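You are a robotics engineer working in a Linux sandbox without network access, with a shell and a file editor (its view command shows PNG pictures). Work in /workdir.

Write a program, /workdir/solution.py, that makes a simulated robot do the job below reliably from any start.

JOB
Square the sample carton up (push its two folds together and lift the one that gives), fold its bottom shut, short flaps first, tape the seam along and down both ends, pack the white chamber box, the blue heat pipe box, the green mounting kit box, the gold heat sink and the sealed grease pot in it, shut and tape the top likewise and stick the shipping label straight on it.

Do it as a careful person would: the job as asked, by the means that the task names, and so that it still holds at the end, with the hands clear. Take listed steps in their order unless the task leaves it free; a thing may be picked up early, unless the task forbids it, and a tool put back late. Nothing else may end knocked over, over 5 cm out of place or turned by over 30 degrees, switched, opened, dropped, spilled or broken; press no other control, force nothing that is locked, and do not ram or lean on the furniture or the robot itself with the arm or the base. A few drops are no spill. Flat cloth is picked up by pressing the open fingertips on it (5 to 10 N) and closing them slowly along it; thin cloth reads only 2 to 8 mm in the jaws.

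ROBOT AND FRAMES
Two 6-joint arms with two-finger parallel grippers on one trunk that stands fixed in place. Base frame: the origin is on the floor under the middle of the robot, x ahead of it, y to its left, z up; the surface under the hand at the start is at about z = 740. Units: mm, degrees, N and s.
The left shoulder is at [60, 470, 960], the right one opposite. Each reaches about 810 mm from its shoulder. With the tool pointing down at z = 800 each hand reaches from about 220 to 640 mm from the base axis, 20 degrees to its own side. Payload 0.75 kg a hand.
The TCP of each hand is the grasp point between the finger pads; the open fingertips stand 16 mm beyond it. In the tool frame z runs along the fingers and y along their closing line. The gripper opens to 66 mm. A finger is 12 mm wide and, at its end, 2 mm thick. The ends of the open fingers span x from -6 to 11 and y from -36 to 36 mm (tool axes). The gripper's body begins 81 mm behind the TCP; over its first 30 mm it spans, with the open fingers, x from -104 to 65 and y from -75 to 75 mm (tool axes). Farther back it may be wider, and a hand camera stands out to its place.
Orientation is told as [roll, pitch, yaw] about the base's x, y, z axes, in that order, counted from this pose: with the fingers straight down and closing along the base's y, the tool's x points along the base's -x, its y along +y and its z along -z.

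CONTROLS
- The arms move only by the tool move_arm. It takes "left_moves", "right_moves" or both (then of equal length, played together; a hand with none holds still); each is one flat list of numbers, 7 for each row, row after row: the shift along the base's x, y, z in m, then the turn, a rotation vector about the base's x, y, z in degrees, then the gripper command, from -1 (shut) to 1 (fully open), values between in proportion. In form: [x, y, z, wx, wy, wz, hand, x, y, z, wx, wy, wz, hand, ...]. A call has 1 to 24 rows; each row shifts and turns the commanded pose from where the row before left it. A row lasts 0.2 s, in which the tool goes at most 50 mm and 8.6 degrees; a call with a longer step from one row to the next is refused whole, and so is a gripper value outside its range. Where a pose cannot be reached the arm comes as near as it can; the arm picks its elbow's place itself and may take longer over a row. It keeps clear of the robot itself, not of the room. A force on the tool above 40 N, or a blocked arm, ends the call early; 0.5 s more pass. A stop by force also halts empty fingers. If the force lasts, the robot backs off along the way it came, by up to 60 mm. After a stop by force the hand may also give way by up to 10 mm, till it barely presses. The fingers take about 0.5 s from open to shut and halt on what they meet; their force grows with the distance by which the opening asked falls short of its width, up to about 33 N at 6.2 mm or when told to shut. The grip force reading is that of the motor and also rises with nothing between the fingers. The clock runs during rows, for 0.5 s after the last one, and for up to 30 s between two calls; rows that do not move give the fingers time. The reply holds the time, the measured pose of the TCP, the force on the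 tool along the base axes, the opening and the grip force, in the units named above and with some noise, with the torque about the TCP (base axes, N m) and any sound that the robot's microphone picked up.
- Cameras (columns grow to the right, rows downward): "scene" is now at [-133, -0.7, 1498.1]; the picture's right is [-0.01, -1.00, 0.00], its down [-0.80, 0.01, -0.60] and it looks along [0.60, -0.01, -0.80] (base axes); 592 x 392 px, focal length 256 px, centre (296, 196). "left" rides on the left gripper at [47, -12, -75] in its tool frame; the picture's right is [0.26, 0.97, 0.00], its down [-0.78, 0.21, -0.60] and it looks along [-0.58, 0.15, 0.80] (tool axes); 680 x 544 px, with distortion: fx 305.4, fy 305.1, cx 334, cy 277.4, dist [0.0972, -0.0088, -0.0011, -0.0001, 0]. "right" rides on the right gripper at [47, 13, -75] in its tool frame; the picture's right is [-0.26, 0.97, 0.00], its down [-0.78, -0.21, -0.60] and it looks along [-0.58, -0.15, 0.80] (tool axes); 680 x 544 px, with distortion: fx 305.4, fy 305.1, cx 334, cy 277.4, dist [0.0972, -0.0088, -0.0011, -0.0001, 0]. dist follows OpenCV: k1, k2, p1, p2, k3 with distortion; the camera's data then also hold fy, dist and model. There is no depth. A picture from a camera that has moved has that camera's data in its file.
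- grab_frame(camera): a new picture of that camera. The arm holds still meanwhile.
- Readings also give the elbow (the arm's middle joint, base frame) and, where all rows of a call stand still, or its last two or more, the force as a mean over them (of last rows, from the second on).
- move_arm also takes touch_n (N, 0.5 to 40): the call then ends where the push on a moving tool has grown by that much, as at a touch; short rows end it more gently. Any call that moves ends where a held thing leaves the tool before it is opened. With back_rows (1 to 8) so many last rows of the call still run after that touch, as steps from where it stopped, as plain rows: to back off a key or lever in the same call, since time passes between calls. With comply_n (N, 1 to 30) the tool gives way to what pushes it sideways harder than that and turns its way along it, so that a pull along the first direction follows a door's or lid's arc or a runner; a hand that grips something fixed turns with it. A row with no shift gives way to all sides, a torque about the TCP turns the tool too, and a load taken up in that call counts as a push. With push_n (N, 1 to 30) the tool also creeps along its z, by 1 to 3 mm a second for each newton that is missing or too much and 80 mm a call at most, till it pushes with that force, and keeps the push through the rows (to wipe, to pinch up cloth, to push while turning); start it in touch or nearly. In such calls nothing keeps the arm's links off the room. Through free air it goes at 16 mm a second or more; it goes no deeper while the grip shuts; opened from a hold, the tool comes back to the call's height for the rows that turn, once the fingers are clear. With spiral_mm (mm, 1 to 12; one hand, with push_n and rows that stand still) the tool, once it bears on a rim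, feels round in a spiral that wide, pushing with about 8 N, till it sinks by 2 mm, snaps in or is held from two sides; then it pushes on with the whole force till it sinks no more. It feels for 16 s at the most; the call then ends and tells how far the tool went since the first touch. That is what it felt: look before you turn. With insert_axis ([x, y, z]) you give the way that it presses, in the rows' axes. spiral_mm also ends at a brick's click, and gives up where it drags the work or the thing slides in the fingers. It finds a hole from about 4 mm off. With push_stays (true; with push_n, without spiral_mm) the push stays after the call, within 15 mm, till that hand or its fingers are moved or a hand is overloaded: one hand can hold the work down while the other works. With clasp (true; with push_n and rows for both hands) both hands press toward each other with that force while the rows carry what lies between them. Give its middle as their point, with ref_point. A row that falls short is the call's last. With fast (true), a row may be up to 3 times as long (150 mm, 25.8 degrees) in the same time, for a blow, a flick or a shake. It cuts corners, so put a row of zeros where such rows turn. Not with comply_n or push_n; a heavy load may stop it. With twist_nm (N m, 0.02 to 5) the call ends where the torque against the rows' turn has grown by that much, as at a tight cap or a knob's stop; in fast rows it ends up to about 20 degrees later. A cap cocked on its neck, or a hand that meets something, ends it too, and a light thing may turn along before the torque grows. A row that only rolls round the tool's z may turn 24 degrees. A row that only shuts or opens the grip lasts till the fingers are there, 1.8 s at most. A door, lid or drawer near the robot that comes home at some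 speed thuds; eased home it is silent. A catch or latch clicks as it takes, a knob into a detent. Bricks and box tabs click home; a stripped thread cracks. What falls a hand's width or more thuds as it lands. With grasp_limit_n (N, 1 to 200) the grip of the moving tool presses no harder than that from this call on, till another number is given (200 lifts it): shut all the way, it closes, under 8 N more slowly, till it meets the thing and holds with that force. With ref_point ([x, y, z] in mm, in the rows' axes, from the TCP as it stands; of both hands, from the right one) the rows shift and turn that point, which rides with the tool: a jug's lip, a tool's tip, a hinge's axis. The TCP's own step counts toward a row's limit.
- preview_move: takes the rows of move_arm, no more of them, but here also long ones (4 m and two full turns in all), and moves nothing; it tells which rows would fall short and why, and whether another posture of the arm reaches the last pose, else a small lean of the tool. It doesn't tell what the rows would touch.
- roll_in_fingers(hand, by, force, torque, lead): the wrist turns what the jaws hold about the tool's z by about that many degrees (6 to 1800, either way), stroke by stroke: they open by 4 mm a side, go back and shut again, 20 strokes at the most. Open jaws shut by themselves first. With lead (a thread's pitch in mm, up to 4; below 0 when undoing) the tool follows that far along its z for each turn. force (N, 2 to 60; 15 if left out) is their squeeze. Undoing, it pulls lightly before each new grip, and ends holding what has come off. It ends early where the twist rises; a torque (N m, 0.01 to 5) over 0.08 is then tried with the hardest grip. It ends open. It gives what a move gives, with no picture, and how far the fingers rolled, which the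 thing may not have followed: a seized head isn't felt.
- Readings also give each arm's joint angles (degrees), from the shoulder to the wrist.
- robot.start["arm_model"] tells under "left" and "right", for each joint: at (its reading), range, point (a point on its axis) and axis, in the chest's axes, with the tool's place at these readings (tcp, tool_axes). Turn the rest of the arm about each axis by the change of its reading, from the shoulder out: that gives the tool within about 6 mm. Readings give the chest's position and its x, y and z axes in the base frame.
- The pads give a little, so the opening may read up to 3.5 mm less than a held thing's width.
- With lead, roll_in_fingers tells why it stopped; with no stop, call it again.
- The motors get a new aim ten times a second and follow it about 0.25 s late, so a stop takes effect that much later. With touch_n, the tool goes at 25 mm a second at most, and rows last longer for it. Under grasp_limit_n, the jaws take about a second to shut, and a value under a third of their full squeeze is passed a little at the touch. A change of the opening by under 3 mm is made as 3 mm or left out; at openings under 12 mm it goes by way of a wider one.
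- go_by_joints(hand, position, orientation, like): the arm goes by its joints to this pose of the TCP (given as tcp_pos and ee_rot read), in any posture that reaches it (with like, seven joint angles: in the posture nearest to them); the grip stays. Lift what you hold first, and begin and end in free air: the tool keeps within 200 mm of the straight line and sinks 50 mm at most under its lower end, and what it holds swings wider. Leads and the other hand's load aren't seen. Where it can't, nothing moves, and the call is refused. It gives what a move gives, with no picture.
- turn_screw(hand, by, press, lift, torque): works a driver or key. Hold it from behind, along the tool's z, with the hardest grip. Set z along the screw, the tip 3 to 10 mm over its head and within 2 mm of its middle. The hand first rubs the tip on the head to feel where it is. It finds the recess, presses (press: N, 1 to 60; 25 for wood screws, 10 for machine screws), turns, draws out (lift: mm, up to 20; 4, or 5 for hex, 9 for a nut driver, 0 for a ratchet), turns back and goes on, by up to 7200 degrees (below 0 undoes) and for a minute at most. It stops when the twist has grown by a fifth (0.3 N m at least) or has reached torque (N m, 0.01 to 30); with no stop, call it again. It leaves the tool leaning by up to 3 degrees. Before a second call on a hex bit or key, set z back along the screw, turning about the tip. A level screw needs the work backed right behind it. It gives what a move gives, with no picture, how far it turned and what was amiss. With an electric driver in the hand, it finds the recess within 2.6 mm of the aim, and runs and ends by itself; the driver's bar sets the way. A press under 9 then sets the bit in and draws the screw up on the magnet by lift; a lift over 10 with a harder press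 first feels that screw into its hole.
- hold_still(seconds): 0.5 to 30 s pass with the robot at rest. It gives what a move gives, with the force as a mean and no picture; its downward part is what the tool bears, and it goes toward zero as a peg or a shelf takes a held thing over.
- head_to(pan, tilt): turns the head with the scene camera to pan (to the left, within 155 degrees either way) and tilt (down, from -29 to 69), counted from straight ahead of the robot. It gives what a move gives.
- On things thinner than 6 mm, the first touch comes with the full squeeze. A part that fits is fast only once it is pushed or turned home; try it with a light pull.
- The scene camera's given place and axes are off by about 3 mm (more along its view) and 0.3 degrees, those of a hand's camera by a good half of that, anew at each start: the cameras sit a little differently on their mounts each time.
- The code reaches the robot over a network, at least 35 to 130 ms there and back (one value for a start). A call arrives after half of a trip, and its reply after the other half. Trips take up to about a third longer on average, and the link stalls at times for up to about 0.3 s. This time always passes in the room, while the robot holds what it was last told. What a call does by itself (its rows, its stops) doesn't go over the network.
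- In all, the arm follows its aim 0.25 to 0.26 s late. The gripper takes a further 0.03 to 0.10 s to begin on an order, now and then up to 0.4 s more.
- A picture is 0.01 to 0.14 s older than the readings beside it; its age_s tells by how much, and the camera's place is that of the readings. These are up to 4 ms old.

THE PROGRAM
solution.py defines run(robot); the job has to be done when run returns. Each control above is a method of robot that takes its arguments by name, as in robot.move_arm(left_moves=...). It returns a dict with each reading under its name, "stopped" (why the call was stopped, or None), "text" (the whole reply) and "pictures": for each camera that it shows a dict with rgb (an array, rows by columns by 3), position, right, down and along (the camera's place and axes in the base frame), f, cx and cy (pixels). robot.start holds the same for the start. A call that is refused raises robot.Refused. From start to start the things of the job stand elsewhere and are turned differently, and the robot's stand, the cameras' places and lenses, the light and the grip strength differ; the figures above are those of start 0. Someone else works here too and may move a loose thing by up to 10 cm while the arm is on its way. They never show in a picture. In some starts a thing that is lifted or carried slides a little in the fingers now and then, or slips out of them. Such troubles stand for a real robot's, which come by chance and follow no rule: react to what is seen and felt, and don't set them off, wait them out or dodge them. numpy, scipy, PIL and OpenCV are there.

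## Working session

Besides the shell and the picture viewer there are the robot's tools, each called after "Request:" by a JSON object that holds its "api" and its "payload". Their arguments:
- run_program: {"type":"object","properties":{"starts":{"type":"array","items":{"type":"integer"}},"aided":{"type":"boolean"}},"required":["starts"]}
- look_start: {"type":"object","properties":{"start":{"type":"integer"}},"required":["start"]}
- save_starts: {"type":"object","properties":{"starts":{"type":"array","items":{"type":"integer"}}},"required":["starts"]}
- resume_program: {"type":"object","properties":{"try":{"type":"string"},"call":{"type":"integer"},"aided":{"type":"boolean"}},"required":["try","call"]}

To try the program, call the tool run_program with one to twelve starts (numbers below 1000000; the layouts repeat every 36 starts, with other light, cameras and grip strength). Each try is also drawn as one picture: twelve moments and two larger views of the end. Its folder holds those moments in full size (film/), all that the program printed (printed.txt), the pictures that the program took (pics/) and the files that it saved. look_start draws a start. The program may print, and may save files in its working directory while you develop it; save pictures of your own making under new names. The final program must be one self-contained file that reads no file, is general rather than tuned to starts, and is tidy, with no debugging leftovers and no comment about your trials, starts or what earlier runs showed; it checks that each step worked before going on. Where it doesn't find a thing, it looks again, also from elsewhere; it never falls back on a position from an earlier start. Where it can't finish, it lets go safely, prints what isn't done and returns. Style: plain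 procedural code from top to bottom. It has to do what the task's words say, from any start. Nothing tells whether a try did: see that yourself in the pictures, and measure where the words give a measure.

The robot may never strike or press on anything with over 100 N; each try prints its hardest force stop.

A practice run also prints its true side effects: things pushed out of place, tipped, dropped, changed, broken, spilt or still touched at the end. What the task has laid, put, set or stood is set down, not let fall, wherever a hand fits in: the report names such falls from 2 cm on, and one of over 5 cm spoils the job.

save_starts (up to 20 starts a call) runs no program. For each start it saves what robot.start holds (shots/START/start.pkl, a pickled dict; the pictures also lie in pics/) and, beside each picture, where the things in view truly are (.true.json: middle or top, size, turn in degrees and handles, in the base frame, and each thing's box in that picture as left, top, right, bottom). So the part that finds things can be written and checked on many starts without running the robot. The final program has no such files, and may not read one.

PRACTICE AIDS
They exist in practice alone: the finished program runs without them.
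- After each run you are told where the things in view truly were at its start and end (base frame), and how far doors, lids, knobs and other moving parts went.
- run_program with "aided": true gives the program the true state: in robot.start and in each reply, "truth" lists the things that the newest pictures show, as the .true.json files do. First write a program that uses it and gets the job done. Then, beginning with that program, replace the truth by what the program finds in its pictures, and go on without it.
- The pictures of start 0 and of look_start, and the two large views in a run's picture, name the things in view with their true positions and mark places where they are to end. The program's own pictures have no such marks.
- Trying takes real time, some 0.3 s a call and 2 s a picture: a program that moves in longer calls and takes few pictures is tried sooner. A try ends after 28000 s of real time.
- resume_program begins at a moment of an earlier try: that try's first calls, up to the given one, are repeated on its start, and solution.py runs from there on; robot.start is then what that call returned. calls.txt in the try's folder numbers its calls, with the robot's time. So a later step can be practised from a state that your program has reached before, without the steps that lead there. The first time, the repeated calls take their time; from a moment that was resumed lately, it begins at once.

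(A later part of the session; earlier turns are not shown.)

Request:
{"api": "run_program", "payload": {"starts": [32,35,60,40,41,65,67,59,38,49,44,61]}}

```text
start 32: the program ran to its end; ended at 907 s after 469 calls; force stops 0; side effects: none; picture: runs/042_start32/film.png
truly, at the start (base frame, mm): sample carton middle [355.0, -45.0, 742.0], turned -90.0 degrees; white chamber box middle [261.0, 244.0, 754.0], turned -24.0 degrees; sample carton inside top [310.0, -45.0, 828.0], turned -90.0 degrees; blue heat pipe box middle [412.0, 325.0, 753.0], turned -79.0 degrees; green mounting kit box middle [557.0, -88.0, 755.0], turned 23.0 degrees; gold heat sink middle [324.0, 348.0, 755.0], turned -143.0 degrees; sealed grease pot middle [575.0, 211.0, 757.0], turned -122.0 degrees; shipping label middle [570.0, -395.0, 815.0], turned -90.0 degrees; sample carton left wall middle [355.0, -10.0, 749.0], turned to 2.0 degrees (shut 90.0, open 0.0); sample carton back wall middle [355.0, -215.0, 752.0], turned to 178.0 degrees (shut 90.0, open 0.0); sample carton front bottom flap middle [261.0, -45.0, 742.0], turned to 0.0 degrees (shut 90.0, open 0.0); sample carton left bottom flap middle [265.0, -10.0, 749.0], turned to 0.0 degrees (shut 90.0, open 0.0); sample carton back bottom flap middle [261.0, -215.0, 752.0], turned to 0.0 degrees (shut 90.0, open 0.0); sample carton front top flap middle [449.0, -45.0, 742.0], turned to 0.0 degrees (shut 90.0, open 0.0); sample carton left top flap middle [445.0, -10.0, 749.0], turned to 0.0 degrees (shut 90.0, open 0.0); sample carton back top flap middle [449.0, -215.0, 752.0], turned to 0.0 degrees (shut 90.0, open 0.0)
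truly, at the end (base frame, mm): sample carton middle [321.0, -72.0, 792.0], turned 162.0 degrees; shipping label middle [335.0, -34.0, 846.0], turned 71.0 degrees; red tape gun middle [372.0, -478.0, 769.0], turned 11.0 degrees; label feeder middle [596.0, -395.0, 777.0], turned -90.0 degrees; sample carton back top flap middle [357.0, 53.0, 843.0], turned to 90.0 degrees (shut 90.0, open 0.0); sample carton back wall middle [370.0, 94.0, 792.0], turned to 92.0 degrees (shut 90.0, open 0.0); sample carton front top flap middle [335.0, -31.0, 844.0], turned to 89.2 degrees (shut 90.0, open 0.0); sample carton right top flap middle [271.0, 37.0, 839.0], turned to 89.7 degrees (shut 90.0, open 0.0); sample carton left top flap middle [420.0, -15.0, 839.0], turned to 89.7 degrees (shut 90.0, open 0.0); sample carton right wall middle [230.0, 49.0, 792.0], turned to 88.0 degrees (shut 90.0, open 0.0)
truly, parts that move: sample carton left wall turns from 90 (shut) to 0 (open) degrees: 2 at the start, 2 to 135 on the way, 88 at the end; sample carton back wall turns from 90 (shut) to 0 (open) degrees: 178 at the start, 45 to 178 on the way, 92 at the end; sample carton front bottom flap turns from 90 (shut) to 0 (open) degrees: 0 at the start, 0 to 90.3 on the way, 90 at the end; sample carton left bottom flap turns from 90 (shut) to 0 (open) degrees: 0 at the start, 0 to 154.8 on the way, 89.7 at the end; sample carton back bottom flap turns from 90 (shut) to 0 (open) degrees: 0 at the start, -0.5 to 90.3 on the way, 90 at the end; sample carton front top flap turns from 90 (shut) to 0 (open) degrees: 0 at the start, -82 to 89.2 on the way, 89.2 at the end; sample carton left top flap turns from 90 (shut) to 0 (open) degrees: 0 at the start, -0.2 to 111.9 on the way,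 89.7 at the end; sample carton back top flap turns from 90 (shut) to 0 (open) degrees: 0 at the start, -82.2 to 90.3 on the way, 90 at the end
The carton is packed, taped and labelled.

start 35: the program ran to its end; ended at 553 s after 299 calls; force stops 0; side effects: none; picture: runs/042_start35/film.png
truly, at the start (base frame, mm): sample carton middle [350.0, -123.0, 742.0], turned -89.0 degrees; white chamber box middle [373.0, 187.0, 754.0], turned 94.0 degrees; sample carton inside top [305.0, -124.0, 828.0], turned -89.0 degrees; blue heat pipe box middle [526.0, 269.0, 753.0], turned -1.0 degrees; green mounting kit box middle [547.0, 43.0, 755.0], turned -177.0 degrees; gold heat sink middle [530.0, 161.0, 755.0], turned 177.0 degrees; sealed grease pot middle [434.0, 71.0, 757.0], turned 58.0 degrees; shipping label middle [647.0, -476.0, 815.0], turned -67.0 degrees; sample carton back wall middle [352.0, -293.0, 752.0], turned to 178.0 degrees (shut 90.0, open 0.0); sample carton back top flap middle [446.0, -292.0, 752.0], turned to 0.0 degrees (shut 90.0, open 0.0); sample carton back bottom flap middle [259.0, -295.0, 752.0], turned to 0.0 degrees (shut 90.0, open 0.0); sample carton left wall middle [349.0, -88.0, 749.0], turned to 2.0 degrees (shut 90.0, open 0.0); sample carton front top flap middle [444.0, -122.0, 742.0], turned to 0.0 degrees (shut 90.0, open 0.0); sample carton front bottom flap middle [256.0, -125.0, 742.0], turned to 0.0 degrees (shut 90.0, open 0.0); sample carton left top flap middle [439.0, -87.0, 749.0], turned to 0.0 degrees (shut 90.0, open 0.0); sample carton left bottom flap middle [259.0, -90.0, 749.0], turned to 0.0 degrees (shut 90.0, open 0.0)
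truly, at the end (base frame, mm): sample carton middle [311.0, -131.0, 876.0], turned -24.0 degrees; white chamber box middle [337.0, 371.0, 754.0], turned -179.0 degrees; sample carton inside top [346.0, -52.0, 921.0], turned -24.0 degrees; blue heat pipe box middle [526.0, 269.0, 753.0], turned -1.0 degrees; green mounting kit box middle [564.0, 369.0, 755.0], turned -61.0 degrees; gold heat sink middle [463.0, 370.0, 755.0], turned 1.0 degrees; sealed grease pot middle [364.0, 271.0, 757.0], turned 20.0 degrees; shipping label middle [647.0, -476.0, 815.0], turned -67.0 degrees; sample carton front bottom flap middle [328.0, -92.0, 927.0], turned to 89.7 degrees (shut 90.0, open 0.0); sample carton right bottom flap middle [420.0, -84.0, 922.0], turned to 92.0 degrees (shut 90.0, open 0.0); red tape gun middle [432.0, -531.0, 769.0], turned 9.0 degrees; sample carton right wall middle [459.0, -103.0, 876.0], turned to 88.9 degrees (shut 90.0, open 0.0); sample carton front top flap middle [311.0, -130.0, 783.0], turned to 1.5 degrees (shut 90.0, open 0.0); sample carton left bottom flap middle [276.0, -21.0, 922.0], turned to 91.7 degrees (shut 90.0, open 0.0); sample carton back bottom flap middle [367.0, -14.0, 927.0], turned to 90.4 degrees (shut 90.0, open 0.0); sample carton right top flap middle [459.0, -103.0, 787.0], turned to 0.2 degrees (shut 90.0, open 0.0)
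truly, parts that move: sample carton back wall turns from 90 (shut) to 0 (open) degrees: 178 at the start, 45 to 178 on the way, 90.8 at the end; sample carton back top flap turns from 90 (shut) to 0 (open) degrees: 0 at the start, -0.9 to 0.5 on the way, -0.1 at the end; sample carton back bottom flap turns from 90 (shut) to 0 (open) degrees: 0 at the start, -0.1 to 90.4 on the way, 90.4 at the end; sample carton left wall turns from 90 (shut) to 0 (open) degrees: 2 at the start, 2 to 135 on the way, 88.9 at the end; sample carton front top flap turns from 90 (shut) to 0 (open) degrees: 0 at the start, -0.1 to 3.2 on the way, 1.5 at the end; sample carton front bottom flap turns from 90 (shut) to 0 (open) degrees: 0 at the start, -0.7 to 90.4 on the way, 89.7 at the end; sample carton left top flap turns from 90 (shut) to 0 (open) degrees: 0 at the start, 0 to 0 on the way, 0 at the end; sample carton left bottom flap turns from 90 (shut) to 0 (open) degrees: 0 at the start, 0 to 155.3 on the way, 91.7 at the end
clear_table: stopped in row 17 (left hand): the held thing left the tool; the commanded pose is now the measured one
turn_over: a pose was out of reach
turn_over: a pose was out of reach
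Not done: turning the carton over; opening its top; packing the goods; shutting the top; taping the top; sticking the label on.

start 60: the program ran to its end; ended at 881 s after 444 calls; force stops 0; side effects: none; picture: runs/042_start60/film.png
truly, at the start (base frame, mm): sample carton middle [434.0, 84.0, 742.0], turned -93.0 degrees; white chamber box middle [330.0, 528.0, 754.0], turned -30.0 degrees; sample carton inside top [389.0, 86.0, 828.0], turned -93.0 degrees; blue heat pipe box middle [576.0, 310.0, 753.0], turned 91.0 degrees; green mounting kit box middle [266.0, 414.0, 755.0], turned 6.0 degrees; gold heat sink middle [280.0, 299.0, 755.0], turned 66.0 degrees; sealed grease pot middle [420.0, 348.0, 757.0], turned 114.0 degrees; shipping label middle [633.0, -211.0, 815.0], turned -112.0 degrees; sample carton back bottom flap middle [331.0, -81.0, 752.0], turned to 0.0 degrees (shut 90.0, open 0.0); sample carton back wall middle [424.0, -86.0, 752.0], turned to 178.0 degrees (shut 90.0, open 0.0); sample carton front bottom flap middle [340.0, 89.0, 742.0], turned to 0.0 degrees (shut 90.0, open 0.0); sample carton left bottom flap middle [346.0, 124.0, 749.0], turned to 0.0 degrees (shut 90.0, open 0.0); sample carton back top flap middle [518.0, -91.0, 752.0], turned to 0.0 degrees (shut 90.0, open 0.0); sample carton left wall middle [436.0, 119.0, 749.0], turned to 2.0 degrees (shut 90.0, open 0.0); sample carton front top flap middle [527.0, 79.0, 742.0], turned to 0.0 degrees (shut 90.0, open 0.0); sample carton left top flap middle [525.0, 114.0, 749.0], turned to 0.0 degrees (shut 90.0, open 0.0)
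truly, at the end (base frame, mm): sample carton middle [318.0, -65.0, 792.0], turned 159.0 degrees; shipping label middle [341.0, -20.0, 846.0], turned -110.0 degrees; red tape gun middle [374.0, -326.0, 769.0], turned 13.0 degrees; sample carton back top flap middle [363.0, 58.0, 843.0], turned to 90.0 degrees (shut 90.0, open 0.0); sample carton back wall middle [378.0, 98.0, 792.0], turned to 90.9 degrees (shut 90.0, open 0.0); sample carton right top flap middle [275.0, 46.0, 839.0], turned to 89.7 degrees (shut 90.0, open 0.0); sample carton front top flap middle [334.0, -24.0, 843.0], turned to 89.9 degrees (shut 90.0, open 0.0); sample carton right wall middle [235.0, 61.0, 792.0], turned to 89.1 degrees (shut 90.0, open 0.0); sample carton left top flap middle [422.0, -12.0, 839.0], turned to 89.7 degrees (shut 90.0, open 0.0)
truly, parts that move: sample carton back bottom flap turns from 90 (shut) to 0 (open) degrees: 0 at the start, 0 to 90.3 on the way, 90 at the end; sample carton back wall turns from 90 (shut) to 0 (open) degrees: 178 at the start, 45 to 178 on the way, 90.9 at the end; sample carton front bottom flap turns from 90 (shut) to 0 (open) degrees: 0 at the start, 0 to 90.3 on the way, 90 at the end; sample carton left bottom flap turns from 90 (shut) to 0 (open) degrees: 0 at the start, 0 to 154.1 on the way, 89.7 at the end; sample carton back top flap turns from 90 (shut) to 0 (open) degrees: 0 at the start, -79.3 to 90.3 on the way, 90 at the end; sample carton left wall turns from 90 (shut) to 0 (open) degrees: 2 at the start, 2 to 135 on the way, 89.1 at the end; sample carton front top flap turns from 90 (shut) to 0 (open) degrees: 0 at the start, -81.9 to 89.9 on the way, 89.9 at the end; sample carton left top flap turns from 90 (shut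) to 0 (open) degrees: 0 at the start, -0.2 to 109.8 on the way, 89.7 at the end
The carton is packed, taped and labelled.

start 40: the program ran to its end; ended at 942 s after 487 calls; force stops 2, the hardest at 49 N; side effects: none; picture: runs/042_start40/film.png
truly, at the start (base frame, mm): sample carton middle [405.0, -27.0, 742.0], turned -67.0 degrees; white chamber box middle [278.0, 203.0, 754.0], turned -97.0 degrees; sample carton inside top [364.0, -45.0, 828.0], turned -67.0 degrees; blue heat pipe box middle [546.0, 368.0, 753.0], turned 73.0 degrees; green mounting kit box middle [628.0, 135.0, 755.0], turned 37.0 degrees; gold heat sink middle [486.0, 213.0, 755.0], turned 54.0 degrees; sealed grease pot middle [462.0, 424.0, 757.0], turned -77.0 degrees; shipping label middle [639.0, -388.0, 815.0], turned -83.0 degrees; sample carton left bottom flap middle [308.0, -30.0, 749.0], turned to 0.0 degrees (shut 90.0, open 0.0); sample carton front bottom flap middle [319.0, -64.0, 742.0], turned to 0.0 degrees (shut 90.0, open 0.0); sample carton left wall middle [391.0, 5.0, 749.0], turned to 2.0 degrees (shut 90.0, open 0.0); sample carton back bottom flap middle [386.0, -220.0, 752.0], turned to 0.0 degrees (shut 90.0, open 0.0); sample carton back wall middle [472.0, -183.0, 752.0], turned to 178.0 degrees (shut 90.0, open 0.0); sample carton left top flap middle [473.0, 41.0, 749.0], turned to 0.0 degrees (shut 90.0, open 0.0); sample carton front top flap middle [491.0, 10.0, 742.0], turned to 0.0 degrees (shut 90.0, open 0.0); sample carton back top flap middle [558.0, -146.0, 752.0], turned to 0.0 degrees (shut 90.0, open 0.0)
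truly, at the end (base frame, mm): sample carton middle [321.0, -70.0, 792.0], turned 162.0 degrees; shipping label middle [336.0, -32.0, 845.0], turned 68.0 degrees; red tape gun middle [428.0, -426.0, 769.0], turned 10.0 degrees; sample carton back top flap middle [359.0, 55.0, 843.0], turned to 89.9 degrees (shut 90.0, open 0.0); sample carton back wall middle [373.0, 96.0, 792.0], turned to 91.1 degrees (shut 90.0, open 0.0); sample carton right top flap middle [272.0, 38.0, 839.0], turned to 89.7 degrees (shut 90.0, open 0.0); sample carton front top flap middle [334.0, -29.0, 843.0], turned to 89.9 degrees (shut 90.0, open 0.0); sample carton right wall middle [231.0, 51.0, 792.0], turned to 88.9 degrees (shut 90.0, open 0.0); sample carton left top flap middle [421.0, -13.0, 839.0], turned to 89.7 degrees (shut 90.0, open 0.0); label feeder middle [665.0, -385.0, 777.0], turned -83.0 degrees
truly, parts that move: sample carton left bottom flap turns from 90 (shut) to 0 (open) degrees: 0 at the start, 0 to 154.4 on the way, 89.7 at the end; sample carton front bottom flap turns from 90 (shut) to 0 (open) degrees: 0 at the start, 0 to 90.3 on the way, 90 at the end; sample carton left wall turns from 90 (shut) to 0 (open) degrees: 2 at the start, 2 to 135 on the way, 88.9 at the end; sample carton back bottom flap turns from 90 (shut) to 0 (open) degrees: 0 at the start, 0 to 90.4 on the way, 90 at the end; sample carton back wall turns from 90 (shut) to 0 (open) degrees: 178 at the start, 45 to 178 on the way, 91.1 at the end; sample carton left top flap turns from 90 (shut) to 0 (open) degrees: 0 at the start, -0.1 to 111.2 on the way, 89.7 at the end; sample carton front top flap turns from 90 (shut) to 0 (open) degrees: 0 at the start, -80.7 to 89.9 on the way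, 89.9 at the end; sample carton back top flap turns from 90 (shut) to 0 (open) degrees: 0 at the start, -78.9 to 90.3 on the way, 89.9 at the end
clear_table: stopped in row 6 (left hand): the force on the tool passed its limit at 49 N (the readings are from after the stop); the commanded pose is now the measured one
The carton is packed, taped and labelled.

start 41: the program ran to its end; ended at 1057 s after 535 calls; force stops 0; side effects: none; picture: runs/042_start41/film.png
truly, at the start (base frame, mm): sample carton middle [378.0, -3.0, 742.0], turned -97.0 degrees; white chamber box middle [585.0, 276.0, 754.0], turned 0.0 degrees; sample carton inside top [333.0, 2.0, 828.0], turned -97.0 degrees; blue heat pipe box middle [400.0, 239.0, 753.0], turned -105.0 degrees; green mounting kit box middle [621.0, 49.0, 755.0], turned 150.0 degrees; gold heat sink middle [302.0, 273.0, 755.0], turned -34.0 degrees; sealed grease pot middle [591.0, 162.0, 757.0], turned -23.0 degrees; shipping label middle [623.0, -363.0, 815.0], turned -89.0 degrees; sample carton back wall middle [358.0, -172.0, 752.0], turned to 178.0 degrees (shut 90.0, open 0.0); sample carton left wall middle [382.0, 32.0, 749.0], turned to 2.0 degrees (shut 90.0, open 0.0); sample carton back bottom flap middle [264.0, -161.0, 752.0], turned to 0.0 degrees (shut 90.0, open 0.0); sample carton front bottom flap middle [284.0, 8.0, 742.0], turned to 0.0 degrees (shut 90.0, open 0.0); sample carton left bottom flap middle [292.0, 42.0, 749.0], turned to 0.0 degrees (shut 90.0, open 0.0); sample carton back top flap middle [451.0, -183.0, 752.0], turned to 0.0 degrees (shut 90.0, open 0.0); sample carton front top flap middle [471.0, -14.0, 742.0], turned to 0.0 degrees (shut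 90.0, open 0.0); sample carton left top flap middle [471.0, 21.0, 749.0], turned to 0.0 degrees (shut 90.0, open 0.0)
truly, at the end (base frame, mm): sample carton middle [305.0, -69.0, 792.0], turned 159.0 degrees; shipping label middle [321.0, -23.0, 845.0], turned 68.0 degrees; red tape gun middle [426.0, -429.0, 769.0], turned 8.0 degrees; sample carton back top flap middle [349.0, 54.0, 843.0], turned to 90.0 degrees (shut 90.0, open 0.0); sample carton back wall middle [364.0, 95.0, 792.0], turned to 91.4 degrees (shut 90.0, open 0.0); sample carton right top flap middle [262.0, 42.0, 839.0], turned to 89.8 degrees (shut 90.0, open 0.0); sample carton front top flap middle [321.0, -28.0, 843.0], turned to 90.1 degrees (shut 90.0, open 0.0); sample carton right wall middle [221.0, 57.0, 792.0], turned to 88.6 degrees (shut 90.0, open 0.0); sample carton left top flap middle [408.0, -16.0, 839.0], turned to 89.8 degrees (shut 90.0, open 0.0); label feeder middle [649.0, -362.0, 777.0], turned -88.0 degrees
truly, parts that move: sample carton back wall turns from 90 (shut) to 0 (open) degrees: 178 at the start, 45 to 178 on the way, 91.4 at the end; sample carton left wall turns from 90 (shut) to 0 (open) degrees: 2 at the start, 2 to 135 on the way, 88.6 at the end; sample carton back bottom flap turns from 90 (shut) to 0 (open) degrees: 0 at the start, 0 to 90.4 on the way, 90 at the end; sample carton front bottom flap turns from 90 (shut) to 0 (open) degrees: 0 at the start, 0 to 90.3 on the way, 90 at the end; sample carton left bottom flap turns from 90 (shut) to 0 (open) degrees: 0 at the start, 0 to 154.5 on the way, 89.7 at the end; sample carton back top flap turns from 90 (shut) to 0 (open) degrees: 0 at the start, -83.2 to 90.3 on the way, 90 at the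 end; sample carton front top flap turns from 90 (shut) to 0 (open) degrees: 0 at the start, -85.8 to 90.2 on the way, 90.1 at the end; sample carton left top flap turns from 90 (shut) to 0 (open) degrees: 0 at the start, -0.2 to 113 on the way, 89.8 at the end
clear_table: the grip missed the blue thing
clear_table: stopped in row 5 (left hand): the held thing left the tool; the commanded pose is now the measured one
pack: stopped in row 4 (left hand): the held thing left the tool; the commanded pose is now the measured one
The carton is packed, taped and labelled.

start 65: the program ran to its end; ended at 1226 s after 612 calls; force stops 0; side effects: none; picture: runs/042_start65/film.png
truly, at the start (base frame, mm): sample carton middle [443.0, -29.0, 742.0], turned -109.0 degrees; white chamber box middle [259.0, 234.0, 754.0], turned 89.0 degrees; sample carton inside top [401.0, -14.0, 828.0], turned -109.0 degrees; blue heat pipe box middle [448.0, 327.0, 753.0], turned 91.0 degrees; green mounting kit box middle [386.0, 188.0, 755.0], turned -92.0 degrees; gold heat sink middle [603.0, 193.0, 755.0], turned 49.0 degrees; sealed grease pot middle [607.0, 305.0, 757.0], turned 137.0 degrees; shipping label middle [680.0, -353.0, 815.0], turned -73.0 degrees; sample carton left bottom flap middle [370.0, 34.0, 749.0], turned to 0.0 degrees (shut 90.0, open 0.0); sample carton front bottom flap middle [354.0, 2.0, 742.0], turned to 0.0 degrees (shut 90.0, open 0.0); sample carton left wall middle [454.0, 4.0, 749.0], turned to 2.0 degrees (shut 90.0, open 0.0); sample carton back bottom flap middle [298.0, -158.0, 752.0], turned to 0.0 degrees (shut 90.0, open 0.0); sample carton back wall middle [386.0, -189.0, 752.0], turned to 178.0 degrees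 (shut 90.0, open 0.0); sample carton left top flap middle [539.0, -26.0, 749.0], turned to 0.0 degrees (shut 90.0, open 0.0); sample carton front top flap middle [531.0, -60.0, 742.0], turned to 0.0 degrees (shut 90.0, open 0.0); sample carton back top flap middle [475.0, -220.0, 752.0], turned to 0.0 degrees (shut 90.0, open 0.0)
truly, at the end (base frame, mm): sample carton middle [313.0, -80.0, 792.0], turned 161.0 degrees; shipping label middle [320.0, -38.0, 845.0], turned 69.0 degrees; red tape gun middle [426.0, -435.0, 769.0], turned 9.0 degrees; sample carton back top flap middle [351.0, 45.0, 843.0], turned to 89.9 degrees (shut 90.0, open 0.0); sample carton back wall middle [365.0, 85.0, 792.0], turned to 91.9 degrees (shut 90.0, open 0.0); sample carton front top flap middle [327.0, -40.0, 843.0], turned to 89.8 degrees (shut 90.0, open 0.0); sample carton right top flap middle [265.0, 30.0, 839.0], turned to 89.7 degrees (shut 90.0, open 0.0); sample carton left top flap middle [413.0, -25.0, 839.0], turned to 89.7 degrees (shut 90.0, open 0.0); sample carton right wall middle [224.0, 43.0, 792.0], turned to 88.1 degrees (shut 90.0, open 0.0)
truly, parts that move: sample carton left bottom flap turns from 90 (shut) to 0 (open) degrees: 0 at the start, 0 to 155.1 on the way, 89.7 at the end; sample carton front bottom flap turns from 90 (shut) to 0 (open) degrees: 0 at the start, -0.1 to 90.3 on the way, 90 at the end; sample carton left wall turns from 90 (shut) to 0 (open) degrees: 2 at the start, 2 to 135 on the way, 88.1 at the end; sample carton back bottom flap turns from 90 (shut) to 0 (open) degrees: 0 at the start, -0.6 to 90.3 on the way, 90 at the end; sample carton back wall turns from 90 (shut) to 0 (open) degrees: 178 at the start, 45 to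 178 on the way, 91.9 at the end; sample carton left top flap turns from 90 (shut) to 0 (open) degrees: 0 at the start, -0.2 to 108.5 on the way, 89.7 at the end; sample carton front top flap turns from 90 (shut) to 0 (open) degrees: 0 at the start, -80.1 to 90 on the way, 89.8 at the end; sample carton back top flap turns from 90 (shut) to 0 (open) degrees: 0 at the start, -80 to 90.3 on the way, 89.9 at the end
clear_table: something on the table has been moved
tape_top: tape is lacking on the far end
The carton is packed, taped and labelled.

start 67: the program ran to its end; ended at 945 s after 477 calls; force stops 1, the hardest at 40 N; side effects: none; picture: runs/042_start67/film.png
truly, at the start (base frame, mm): sample carton middle [426.0, -18.0, 742.0], turned -71.0 degrees; white chamber box middle [301.0, 366.0, 754.0], turned -18.0 degrees; sample carton inside top [384.0, -33.0, 828.0], turned -71.0 degrees; blue heat pipe box middle [416.0, 228.0, 753.0], turned -119.0 degrees; green mounting kit box middle [645.0, 105.0, 755.0], turned 88.0 degrees; gold heat sink middle [286.0, 244.0, 755.0], turned 153.0 degrees; sealed grease pot middle [453.0, 395.0, 757.0], turned 91.0 degrees; shipping label middle [701.0, -358.0, 815.0], turned -53.0 degrees; sample carton left bottom flap middle [330.0, -14.0, 749.0], turned to 0.0 degrees (shut 90.0, open 0.0); sample carton front bottom flap middle [338.0, -49.0, 742.0], turned to 0.0 degrees (shut 90.0, open 0.0); sample carton back bottom flap middle [393.0, -210.0, 752.0], turned to 0.0 degrees (shut 90.0, open 0.0); sample carton left wall middle [415.0, 15.0, 749.0], turned to 2.0 degrees (shut 90.0, open 0.0); sample carton left top flap middle [500.0, 44.0, 749.0], turned to 0.0 degrees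 (shut 90.0, open 0.0); sample carton back wall middle [482.0, -179.0, 752.0], turned to 178.0 degrees (shut 90.0, open 0.0); sample carton front top flap middle [515.0, 12.0, 742.0], turned to 0.0 degrees (shut 90.0, open 0.0); sample carton back top flap middle [570.0, -149.0, 752.0], turned to 0.0 degrees (shut 90.0, open 0.0)
truly, at the end (base frame, mm): sample carton middle [326.0, -79.0, 792.0], turned 160.0 degrees; shipping label middle [342.0, -45.0, 845.0], turned 67.0 degrees; red tape gun middle [425.0, -426.0, 769.0], turned 11.0 degrees; sample carton back top flap middle [368.0, 44.0, 843.0], turned to 90.0 degrees (shut 90.0, open 0.0); sample carton back wall middle [383.0, 85.0, 792.0], turned to 90.7 degrees (shut 90.0, open 0.0); sample carton front top flap middle [340.0, -38.0, 843.0], turned to 90.2 degrees (shut 90.0, open 0.0); sample carton right top flap middle [280.0, 30.0, 839.0], turned to 89.9 degrees (shut 90.0, open 0.0); sample carton left top flap middle [428.0, -24.0, 839.0], turned to 89.9 degrees (shut 90.0, open 0.0); sample carton right wall middle [240.0, 45.0, 792.0], turned to 89.3 degrees (shut 90.0, open 0.0)
truly, parts that move: sample carton left bottom flap turns from 90 (shut) to 0 (open) degrees: 0 at the start, 0 to 154.4 on the way, 89.7 at the end; sample carton front bottom flap turns from 90 (shut) to 0 (open) degrees: 0 at the start, -0.8 to 90.3 on the way, 90 at the end; sample carton back bottom flap turns from 90 (shut) to 0 (open) degrees: 0 at the start, -0.8 to 90.4 on the way, 90 at the end; sample carton left wall turns from 90 (shut) to 0 (open) degrees: 2 at the start, 2 to 135 on the way, 89.3 at the end; sample carton left top flap turns from 90 (shut) to 0 (open) degrees: 0 at the start, -0.1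 to 108.3 on the way, 89.9 at the end; sample carton back wall turns from 90 (shut) to 0 (open) degrees: 178 at the start, 45 to 178 on the way, 90.7 at the end; sample carton front top flap turns from 90 (shut) to 0 (open) degrees: 0 at the start, -83.8 to 90.3 on the way, 90.2 at the end; sample carton back top flap turns from 90 (shut) to 0 (open) degrees: 0 at the start, -83.6 to 90.3 on the way, 90 at the end
The carton is packed, taped and labelled.

start 59: the program ran to its end; ended at 978 s after 510 calls; force stops 0; side effects: none; picture: runs/042_start59/film.png
truly, at the start (base frame, mm): white chamber box middle [308.0, 220.0, 754.0], turned 164.0 degrees; sample carton inside top [226.0, -45.0, 828.0], turned -85.0 degrees; blue heat pipe box middle [404.0, 196.0, 753.0], turned -90.0 degrees; green mounting kit box middle [497.0, 121.0, 755.0], turned -89.0 degrees; gold heat sink middle [586.0, 60.0, 755.0], turned 7.0 degrees; sealed grease pot middle [345.0, 347.0, 757.0], turned -103.0 degrees; shipping label middle [613.0, -393.0, 815.0], turned -67.0 degrees; sample carton back top flap middle [379.0, -202.0, 752.0], turned to 0.0 degrees (shut 90.0, open 0.0); sample carton back wall middle [286.0, -210.0, 752.0], turned to 178.0 degrees (shut 90.0, open 0.0); sample carton front top flap middle [364.0, -33.0, 742.0], turned to 0.0 degrees (shut 90.0, open 0.0); sample carton left top flap middle [357.0, 2.0, 749.0], turned to 0.0 degrees (shut 90.0, open 0.0); sample carton left wall middle [267.0, -6.0, 749.0], turned to 2.0 degrees (shut 90.0, open 0.0); sample carton back bottom flap middle [192.0, -219.0, 752.0], turned to 0.0 degrees (shut 90.0, open 0.0); sample carton left bottom flap middle [177.0, -14.0, 749.0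], turned to 0.0 degrees (shut 90.0, open 0.0); red tape gun middle [369.0, -481.0, 769.0], turned 10.0 degrees; carton leaflet middle [751.0, 50.0, 873.0], turned -93.0 degrees
truly, at the end (base frame, mm): sample carton middle [306.0, -68.0, 792.0], turned 159.0 degrees; shipping label middle [325.0, -26.0, 845.0], turned 69.0 degrees; red tape gun middle [370.0, -481.0, 769.0], turned 11.0 degrees; sample carton back top flap middle [350.0, 55.0, 843.0], turned to 90.0 degrees (shut 90.0, open 0.0); sample carton back wall middle [366.0, 96.0, 792.0], turned to 90.7 degrees (shut 90.0, open 0.0); sample carton right top flap middle [263.0, 42.0, 839.0], turned to 89.9 degrees (shut 90.0, open 0.0); sample carton front top flap middle [322.0, -27.0, 843.0], turned to 90.2 degrees (shut 90.0, open 0.0); sample carton right wall middle [222.0, 57.0, 792.0], turned to 89.3 degrees (shut 90.0, open 0.0); label feeder middle [637.0, -384.0, 777.0], turned -67.0 degrees; sample carton left top flap middle [410.0, -14.0, 839.0], turned to 89.9 degrees (shut 90.0, open 0.0)
truly, parts that move: sample carton back top flap turns from 90 (shut) to 0 (open) degrees: 0 at the start, -79.5 to 90.3 on the way, 90 at the end; sample carton back wall turns from 90 (shut) to 0 (open) degrees: 178 at the start, 45 to 178 on the way, 90.7 at the end; sample carton front top flap turns from 90 (shut) to 0 (open) degrees: 0 at the start, -79.4 to 90.3 on the way, 90.2 at the end; sample carton left top flap turns from 90 (shut) to 0 (open) degrees: 0 at the start, -0.1 to 111.1 on the way, 89.9 at the end; sample carton left wall turns from 90 (shut) to 0 (open) degrees: 2 at the start, 2 to 135 on the way, 89.3 at the end; sample carton back bottom flap turns from 90 (shut) to 0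 (open) degrees: 0 at the start, -1.5 to 90.4 on the way, 90 at the end; sample carton left bottom flap turns from 90 (shut) to 0 (open) degrees: 0 at the start, 0 to 153 on the way, 89.7 at the end; sample carton front bottom flap turns from 90 (shut) to 0 (open) degrees: 0 at the start, -1.5 to 90.3 on the way, 90 at the end
clear_table: the gold is not where it was
clear_table: the left hand cannot reach [490. -53. 834.]
letting go: the left hand cannot reach [490. -53. 829.]
The carton is packed, taped and labelled.

start 38: the program ran to its end; ended at 1427 s after 718 calls; force stops 0; side effects: none; picture: runs/042_start38/film.png
truly, at the start (base frame, mm): sample carton middle [318.0, -130.0, 742.0], turned -57.0 degrees; white chamber box middle [319.0, 114.0, 754.0], turned 140.0 degrees; sample carton inside top [281.0, -154.0, 828.0], turned -57.0 degrees; blue heat pipe box middle [414.0, 178.0, 753.0], turned -87.0 degrees; green mounting kit box middle [494.0, 111.0, 755.0], turned -108.0 degrees; gold heat sink middle [540.0, 198.0, 755.0], turned 7.0 degrees; sealed grease pot middle [543.0, -77.0, 757.0], turned -175.0 degrees; shipping label middle [592.0, -489.0, 815.0], turned -91.0 degrees; sample carton back wall middle [412.0, -271.0, 752.0], turned to 178.0 degrees (shut 90.0, open 0.0); sample carton left top flap middle [374.0, -51.0, 749.0], turned to 0.0 degrees (shut 90.0, open 0.0); sample carton back bottom flap middle [333.0, -323.0, 752.0], turned to 0.0 degrees (shut 90.0, open 0.0); sample carton back top flap middle [490.0, -220.0, 752.0], turned to 0.0 degrees (shut 90.0, open 0.0); sample carton left wall middle [299.0, -100.0, 749.0], turned to 2.0 degrees (shut 90.0, open 0.0); sample carton front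 top flap middle [397.0, -78.0, 742.0], turned to 0.0 degrees (shut 90.0, open 0.0); sample carton front bottom flap middle [240.0, -181.0, 742.0], turned to 0.0 degrees (shut 90.0, open 0.0); sample carton left bottom flap middle [224.0, -150.0, 749.0], turned to 0.0 degrees (shut 90.0, open 0.0)
truly, at the end (base frame, mm): sample carton middle [310.0, -61.0, 792.0], turned 159.0 degrees; shipping label middle [327.0, -21.0, 845.0], turned 69.0 degrees; red tape gun middle [378.0, -529.0, 769.0], turned 9.0 degrees; sample carton back top flap middle [353.0, 63.0, 843.0], turned to 90.0 degrees (shut 90.0, open 0.0); sample carton back wall middle [368.0, 103.0, 792.0], turned to 91.9 degrees (shut 90.0, open 0.0); sample carton right top flap middle [266.0, 51.0, 839.0], turned to 89.7 degrees (shut 90.0, open 0.0); sample carton front top flap middle [326.0, -21.0, 843.0], turned to 89.9 degrees (shut 90.0, open 0.0); label feeder middle [618.0, -489.0, 777.0], turned -91.0 degrees; sample carton right wall middle [226.0, 65.0, 792.0], turned to 88.1 degrees (shut 90.0, open 0.0); sample carton left top flap middle [412.0, -9.0, 839.0], turned to 89.7 degrees (shut 90.0, open 0.0)
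truly, parts that move: sample carton back wall turns from 90 (shut) to 0 (open) degrees: 178 at the start, 45 to 178 on the way, 91.9 at the end; sample carton left top flap turns from 90 (shut) to 0 (open) degrees: 0 at the start, 0 to 113.7 on the way, 89.7 at the end; sample carton back bottom flap turns from 90 (shut) to 0 (open) degrees: 0 at the start, 0 to 90.4 on the way, 90 at the end; sample carton back top flap turns from 90 (shut) to 0 (open) degrees: 0 at the start, -81.1 to 90.3 on the way, 90 at the end; sample carton left wall turns from 90 (shut) to 0 (open) degrees: 2 at the start, 2 to 135 on the way, 88.1 at the end; sample carton front top flap turns from 90 (shut) to 0 (open) degrees: 0 at the start, -84 to 90.6 on the way, 89.9 at the end; sample carton front bottom flap turns from 90 (shut) to 0 (open) degrees: 0 at the start, 0 to 90.3 on the way, 90 at the end; sample carton left bottom flap turns from 90 (shut) to 0 (open) degrees: 0 at the start, 0 to 149.7 on the way, 89.7 at the end
tape_bottom: tape is lacking on the far end
tape_bottom: tape is lacking on the far end
pack: stopped in row 5 (left hand): the held thing left the tool; the commanded pose is now the measured one
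The carton is packed, taped and labelled.

start 49: the program ran to its end; ended at 891 s after 471 calls; force stops 0; side effects: none; picture: runs/042_start49/film.png
truly, at the start (base frame, mm): sample carton middle [332.0, 64.0, 742.0], turned -89.0 degrees; white chamber box middle [225.0, 400.0, 754.0], turned 96.0 degrees; sample carton inside top [287.0, 63.0, 828.0], turned -89.0 degrees; blue heat pipe box middle [465.0, 500.0, 753.0], turned -79.0 degrees; green mounting kit box middle [555.0, 153.0, 755.0], turned 170.0 degrees; gold heat sink middle [601.0, 249.0, 755.0], turned -105.0 degrees; sealed grease pot middle [407.0, 262.0, 757.0], turned -85.0 degrees; shipping label middle [602.0, -248.0, 815.0], turned -111.0 degrees; sample carton front bottom flap middle [238.0, 62.0, 742.0], turned to 0.0 degrees (shut 90.0, open 0.0); sample carton left bottom flap middle [241.0, 97.0, 749.0], turned to 0.0 degrees (shut 90.0, open 0.0); sample carton left wall middle [331.0, 99.0, 749.0], turned to 2.0 degrees (shut 90.0, open 0.0); sample carton back wall middle [335.0, -106.0, 752.0], turned to 178.0 degrees (shut 90.0, open 0.0); sample carton back bottom flap middle [242.0, -108.0, 752.0], turned to 0.0 degrees (shut 90.0, open 0.0); sample carton left top flap middle [421.0, 101.0, 749.0], turned to 0.0 degrees (shut 90.0, open 0.0); sample carton front top flap middle [426.0, 66.0, 742.0], turned to 0.0 degrees (shut 90.0, open 0.0); sample carton back top flap middle [429.0, -104.0, 752.0], turned to 0.0 degrees (shut 90.0, open 0.0)
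truly, at the end (base frame, mm): sample carton middle [312.0, -72.0, 792.0], turned 161.0 degrees; shipping label middle [330.0, -29.0, 845.0], turned 72.0 degrees; red tape gun middle [381.0, -320.0, 769.0], turned 10.0 degrees; sample carton back top flap middle [354.0, 52.0, 843.0], turned to 90.0 degrees (shut 90.0, open 0.0); sample carton back wall middle [369.0, 92.0, 792.0], turned to 90.5 degrees (shut 90.0, open 0.0); sample carton front top flap middle [327.0, -31.0, 843.0], turned to 90.2 degrees (shut 90.0, open 0.0); sample carton right top flap middle [266.0, 37.0, 839.0], turned to 89.9 degrees (shut 90.0, open 0.0); sample carton right wall middle [226.0, 51.0, 792.0], turned to 89.5 degrees (shut 90.0, open 0.0); sample carton left top flap middle [415.0, -16.0, 839.0], turned to 89.9 degrees (shut 90.0, open 0.0); label feeder middle [625.0, -257.0, 777.0], turned -111.0 degrees
truly, parts that move: sample carton front bottom flap turns from 90 (shut) to 0 (open) degrees: 0 at the start, -1.5 to 90.3 on the way, 90 at the end; sample carton left bottom flap turns from 90 (shut) to 0 (open) degrees: 0 at the start, 0 to 149 on the way, 89.7 at the end; sample carton left wall turns from 90 (shut) to 0 (open) degrees: 2 at the start, 2 to 135 on the way, 89.5 at the end; sample carton back wall turns from 90 (shut) to 0 (open) degrees: 178 at the start, 45 to 178 on the way, 90.5 at the end; sample carton back bottom flap turns from 90 (shut) to 0 (open) degrees: 0 at the start, -1.5 to 90.3 on the way, 90 at the end; sample carton left top flap turns from 90 (shut) to 0 (open) degrees: 0 at the start, -0.2 to 109.8 on the way, 89.9 at the end; sample carton front top flap turns from 90 (shut) to 0 (open) degrees: 0 at the start, -80.4 to 90.3 on the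 way, 90.2 at the end; sample carton back top flap turns from 90 (shut) to 0 (open) degrees: 0 at the start, -77 to 90.3 on the way, 90 at the end
pack: the grip missed the pot thing
The carton is packed, taped and labelled.

start 44: the program ran to its end; ended at 954 s after 491 calls; force stops 0; side effects: none; picture: runs/042_start44/film.png
truly, at the start (base frame, mm): white chamber box middle [329.0, 368.0, 754.0], turned 151.0 degrees; sample carton inside top [300.0, 12.0, 828.0], turned -75.0 degrees; blue heat pipe box middle [574.0, 148.0, 753.0], turned 68.0 degrees; green mounting kit box middle [487.0, 307.0, 755.0], turned -82.0 degrees; gold heat sink middle [347.0, 254.0, 755.0], turned -98.0 degrees; sealed grease pot middle [421.0, 259.0, 757.0], turned -7.0 degrees; shipping label middle [633.0, -328.0, 815.0], turned -55.0 degrees; sample carton back wall middle [386.0, -141.0, 752.0], turned to 178.0 degrees (shut 90.0, open 0.0); sample carton back bottom flap middle [295.0, -164.0, 752.0], turned to 0.0 degrees (shut 90.0, open 0.0); sample carton back top flap middle [477.0, -117.0, 752.0], turned to 0.0 degrees (shut 90.0, open 0.0); sample carton front bottom flap middle [252.0, 0.0, 742.0], turned to 0.0 degrees (shut 90.0, open 0.0); sample carton left wall middle [334.0, 58.0, 749.0], turned to 2.0 degrees (shut 90.0, open 0.0); sample carton left bottom flap middle [247.0, 35.0, 749.0], turned to 0.0 degrees (shut 90.0, open 0.0); sample carton front top flap middle [434.0, 47.0, 742.0], turned to 0.0 degrees (shut 90.0, open 0.0); sample carton left top flap middle [421.0, 80.0, 749.0], turned to 0.0 degrees (shut 90.0, open 0.0); red tape gun middle [369.0, -381.0, 769.0], turned 10.0 degrees
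truly, at the end (base frame, mm): sample carton middle [326.0, -75.0, 792.0], turned 160.0 degrees; shipping label middle [345.0, -39.0, 845.0], turned 67.0 degrees; red tape gun middle [377.0, -380.0, 769.0], turned 10.0 degrees; sample carton back top flap middle [367.0, 49.0, 843.0], turned to 89.9 degrees (shut 90.0, open 0.0); sample carton back wall middle [382.0, 89.0, 792.0], turned to 91.5 degrees (shut 90.0, open 0.0); sample carton front top flap middle [341.0, -34.0, 843.0], turned to 89.6 degrees (shut 90.0, open 0.0); sample carton right top flap middle [281.0, 35.0, 839.0], turned to 89.7 degrees (shut 90.0, open 0.0); sample carton left top flap middle [427.0, -21.0, 839.0], turned to 89.7 degrees (shut 90.0, open 0.0); sample carton right wall middle [240.0, 50.0, 792.0], turned to 88.5 degrees (shut 90.0, open 0.0); label feeder middle [654.0, -313.0, 777.0], turned -55.0 degrees
truly, parts that move: sample carton back wall turns from 90 (shut) to 0 (open) degrees: 178 at the start, 45 to 178 on the way, 91.5 at the end; sample carton back bottom flap turns from 90 (shut) to 0 (open) degrees: 0 at the start, -1 to 90.4 on the way, 90 at the end; sample carton back top flap turns from 90 (shut) to 0 (open) degrees: 0 at the start, -81 to 90.3 on the way, 89.9 at the end; sample carton front bottom flap turns from 90 (shut) to 0 (open) degrees: 0 at the start, -0.9 to 90.3 on the way, 90 at the end; sample carton left wall turns from 90 (shut) to 0 (open) degrees: 2 at the start, 2 to 135 on the way, 88.5 at the end; sample carton left bottom flap turns from 90 (shut) to 0 (open) degrees: 0 at the start, 0 to 154.2 on the way, 89.7 at the end; sample carton front top flap turns from 90 (shut) to 0 (open) degrees: 0 at the start, -81.3 to 89.6 on the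 way, 89.6 at the end; sample carton left top flap turns from 90 (shut) to 0 (open) degrees: 0 at the start, 0 to 111.8 on the way, 89.7 at the end
The carton is packed, taped and labelled.

start 61: the program ran to its end; ended at 931 s after 487 calls; force stops 0; side effects: none; picture: runs/042_start61/film.png
truly, at the start (base frame, mm): white chamber box middle [245.0, 153.0, 754.0], turned -60.0 degrees; sample carton inside top [313.0, -59.0, 828.0], turned -77.0 degrees; blue heat pipe box middle [386.0, 191.0, 753.0], turned -79.0 degrees; green mounting kit box middle [441.0, 367.0, 755.0], turned -111.0 degrees; gold heat sink middle [529.0, 247.0, 755.0], turned -137.0 degrees; sealed grease pot middle [298.0, 366.0, 757.0], turned -26.0 degrees; shipping label middle [637.0, -409.0, 815.0], turned -114.0 degrees; sample carton left wall middle [349.0, -15.0, 749.0], turned to 2.0 degrees (shut 90.0, open 0.0); sample carton left bottom flap middle [261.0, -34.0, 749.0], turned to 0.0 degrees (shut 90.0, open 0.0); sample carton front bottom flap middle [265.0, -69.0, 742.0], turned to 0.0 degrees (shut 90.0, open 0.0); sample carton back wall middle [394.0, -215.0, 752.0], turned to 178.0 degrees (shut 90.0, open 0.0); sample carton left top flap middle [437.0, 5.0, 749.0], turned to 0.0 degrees (shut 90.0, open 0.0); sample carton back bottom flap middle [302.0, -235.0, 752.0], turned to 0.0 degrees (shut 90.0, open 0.0); sample carton front top flap middle [448.0, -28.0, 742.0], turned to 0.0 degrees (shut 90.0, open 0.0); sample carton back top flap middle [485.0, -194.0, 752.0], turned to 0.0 degrees (shut 90.0, open 0.0); carton leaflet middle [710.0, -84.0, 873.0], turned -103.0 degrees
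truly, at the end (base frame, mm): sample carton middle [302.0, -69.0, 792.0], turned 158.0 degrees; shipping label middle [319.0, -36.0, 845.0], turned 68.0 degrees; red tape gun middle [372.0, -480.0, 769.0], turned 11.0 degrees; sample carton back top flap middle [349.0, 53.0, 843.0], turned to 90.1 degrees (shut 90.0, open 0.0); sample carton back wall middle [365.0, 93.0, 792.0], turned to 90.5 degrees (shut 90.0, open 0.0); sample carton right top flap middle [260.0, 42.0, 839.0], turned to 89.9 degrees (shut 90.0, open 0.0); sample carton front top flap middle [318.0, -28.0, 843.0], turned to 90.2 degrees (shut 90.0, open 0.0); sample carton right wall middle [220.0, 57.0, 792.0], turned to 89.5 degrees (shut 90.0, open 0.0); sample carton left top flap middle [406.0, -17.0, 839.0], turned to 89.9 degrees (shut 90.0, open 0.0); label feeder middle [661.0, -419.0, 777.0], turned -114.0 degrees
truly, parts that move: sample carton left wall turns from 90 (shut) to 0 (open) degrees: 2 at the start, 2 to 135 on the way, 89.5 at the end; sample carton left bottom flap turns from 90 (shut) to 0 (open) degrees: 0 at the start, 0 to 150.9 on the way, 89.7 at the end; sample carton front bottom flap turns from 90 (shut) to 0 (open) degrees: 0 at the start, -1.5 to 90.4 on the way, 90 at the end; sample carton back wall turns from 90 (shut) to 0 (open) degrees: 178 at the start, 45 to 178 on the way, 90.5 at the end; sample carton left top flap turns from 90 (shut) to 0 (open) degrees: 0 at the start, -0.1 to 113.7 on the way, 89.9 at the end; sample carton back bottom flap turns from 90 (shut) to 0 (open) degrees: 0 at the start, -1.5 to 90.4 on the way, 90 at the end; sample carton front top flap turns from 90 (shut) to 0 (open) degrees: 0 at the start, -83.6 to 90.8 on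 the way, 90.2 at the end; sample carton back top flap turns from 90 (shut) to 0 (open) degrees: 0 at the start, -83.5 to 90.3 on the way, 90.1 at the end
pack: the grip missed the gold thing
The carton is packed, taped and labelled.
```

```bash
cd /workdir; for d in runs/042_*; do echo "== $d"; cat $d/printed.txt | head -20; done
```

```text
== runs/042_start32
The carton is packed, taped and labelled.
== runs/042_start35
clear_table: stopped in row 17 (left hand): the held thing left the tool; the commanded pose is now the measured one
turn_over: a pose was out of reach
turn_over: a pose was out of reach
Not done: turning the carton over; opening its top; packing the goods; shutting the top; taping the top; sticking the label on.
== runs/042_start38
tape_bottom: tape is lacking on the far end
tape_bottom: tape is lacking on the far end
pack: stopped in row 5 (left hand): the held thing left the tool; the commanded pose is now the measured one
The carton is packed, taped and labelled.
== runs/042_start40
clear_table: stopped in row 6 (left hand): the force on the tool passed its limit at 49 N (the readings are from after the stop); the commanded pose is now the measured one
The carton is packed, taped and labelled.
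== runs/042_start41
clear_table: the grip missed the blue thing
clear_table: stopped in row 5 (left hand): the held thing left the tool; the commanded pose is now the measured one
pack: stopped in row 4 (left hand): the held thing left the tool; the commanded pose is now the measured one
The carton is packed, taped and labelled.
== runs/042_start44
The carton is packed, taped and labelled.
== runs/042_start49
pack: the grip missed the pot thing
The carton is packed, taped and labelled.
== runs/042_start59
clear_table: the gold is not where it was
clear_table: the left hand cannot reach [490. -53. 834.]
letting go: the left hand cannot reach [490. -53. 829.]
The carton is packed, taped and labelled.
== runs/042_start60
The carton is packed, taped and labelled.
== runs/042_start61
pack: the grip missed the gold thing
The carton is packed, taped and labelled.
== runs/042_start65
clear_table: something on the table has been moved
tape_top: tape is lacking on the far end
The carton is packed, taped and labelled.
== runs/042_start67
The carton is packed, taped and labelled.
```

```bash
cd /workdir && grep -n "^def turn_over" -A 22 fin/5_carton.py; grep -n "^def reach" -A 14 fin/3_motion.py; grep -n "^def plan" -A 22 fin/3_motion.py; grep -n "out of reach" fin/*.py | cut -c1-400; tail -n 25 runs/042_start35/calls.txt | cut -c1-220
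```

```text
146:def turn_over():
147-    """Clasps the long walls, turns the carton end over end and stands it on its taped bottom."""
148-    if S['carton'][0][2] > TABLE + FLAP:
149-        see_carton(standing, 90, 90); p, R, _ = S['carton']; end = upright(*S['pack at']); low = end[0][2]
150-        def hand(h, share, z, off=-8.5):
151-            normal, w = A(0, -SIDE[h], 0), Ry(210) @ UP; lean = np.interp(share, (0, 1), (-12, 20))
152-            C = Rz(yaw_of(R) + wrap(S['pack at'][2] - yaw_of(R)) * share) @ Ry(-180 * share); middle = A(*(p + (end[0] - p) * share)[:2], z)
153-            return at_tip(middle + C @ (normal * (WIDE / 2 + CARD / 2 + off) - 18 * UP), C @ frame(-normal * cos(lean) - w * sin(lean), x=-w), 66, np.interp(share, (0.2, 0.55), (-3, 8)))
154-        rising = [(0, p[2] + z) for z in (0, 25, 50)] + [(share, TABLE + 200) for share in np.linspace(0.02, 0.9, 21)]
155-        sinking = [(0.94, low + 125), (0.97, low + 95)] + [(1, low + z) for z in (65, 40, 26, 18)] + [(1, low + 18, 6), (1, low + 23, 25), (1, low + 145, 45)]
156-        clasp({h: [shifted(hand(h, 0, p[2], 40), 90 * UP), hand(h, 0, p[2], 22)] + [hand(h, *state) for state in rising + sinking] for h in HANDS}, end)
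157-    see_carton(upright)
158-def fold_out():
159-    """Bends the long top flaps outward, which makes room for the hands."""
160-    def hand(h, fold, radius, off=0): return at_tip(on_flap(long_wall(h), fold, radius, -CARD - off), leaning(-SIDE[h] * S['carton'][1][:, 1], 30), 0, 8)
161-    bent = [(fold, np.interp(fold, (-85, 0), (52, 62)), np.interp(fold, (-35, 0), (0, 14))) for fold in np.linspace(0, -86, 10)]
162-    ways = {h: [shifted(hand(h, 0, 64, 30), 55 * UP), hand(h, 0, 64, 30)] + [hand(h, *state) for state in bent] for h in HANDS}
163-    reach(**ways); track(25, **{h: dense(way) for h, way in ways.items()}); rest(4)
164-    track(**{h: [hand(h, fold, 55) for fold in (-70, -55, -40)] + [shifted(hand(h, -30, 60), z * UP) for z in (15, 50)] for h in HANDS})
165-    note_carton(S['carton'], (-46, -46))
166-    need(see_carton(upright, -46).max() < -25, 'the long flaps did not stay out')
167-def shut_top():
168-    """Folds the short flaps, holds both with the left hand's open fingers, and folds the long ones over them."""
197:def reach(**ways):
198-    """Brings each hand to the first of its poses, in a posture of the wrist that suits all of them."""
199-    plans = {h: plan(h, poses)[0] for h, poses in ways.items()}
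200-    for h, Q in plans.items(): need(Q is not None, f'the {h} hand cannot follow its way from {np.round(ways[h][0][0])}')
201-    travel(**{h: (Q[0], ways[h][0][2]) for h, Q in plans.items()}); settle(*ways)
188:def plan(h, poses):
189-    """Joint angles for all poses, in one posture of the wrist, and how many degrees of room they leave."""
190-    best = (None, -9)
191-    for bend in (1, -1):
192-        Q = [ik(h, pose, bend) for pose in poses]
193-        if any(q is None for q in Q) or np.abs(np.diff(Q, axis=0)).max(initial=0) > 90: continue
194-        Q = np.array(Q); room = min((Q - LIMITS[:, 0]).min(), (LIMITS[:, 1] - Q).min(), np.abs(Q[:, 4]).min() - 8, Q[:, 2].min() - 25)
195-        if best[1] < min(room, 3): best = Q, room
196-    return best
197-def reach(**ways):
198-    """Brings each hand to the first of its poses, in a posture of the wrist that suits all of them."""
199-    plans = {h: plan(h, poses)[0] for h, poses in ways.items()}
200-    for h, Q in plans.items(): need(Q is not None, f'the {h} hand cannot follow its way from {np.round(ways[h][0][0])}')
201-    travel(**{h: (Q[0], ways[h][0][2]) for h, Q in plans.items()}); settle(*ways)
fin/3_motion.py:54:        if S['reply']['stopped'] or 'out of reach' in S['reply']['text']:
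fin/3_motion.py:64:    need(stop is None, S['reply']['stopped'] or 'a pose was out of reach')
275 507.7 s move_arm
276 507.8 s grab_frame
277 510.6 s move_arm
278 510.7 s grab_frame
279 516.5 s move_arm
280 517.6 s move_arm
281 518.4 s move_arm
282 519.8 s move_arm
283 521.2 s move_arm
284 522.8 s move_arm
285 524.4 s move_arm
286 529.9 s move_arm
287 530.7 s go_by_joints
288 531.5 s go_by_joints
289 531.6 s grab_frame
290 537.5 s move_arm
291 538.5 s move_arm
292 539.3 s move_arm
293 540.7 s move_arm
294 542.1 s move_arm
295 543.7 s move_arm
296 545.4 s move_arm
297 550.9 s move_arm
298 551.7 s go_by_joints
299 552.6 s go_by_joints
```

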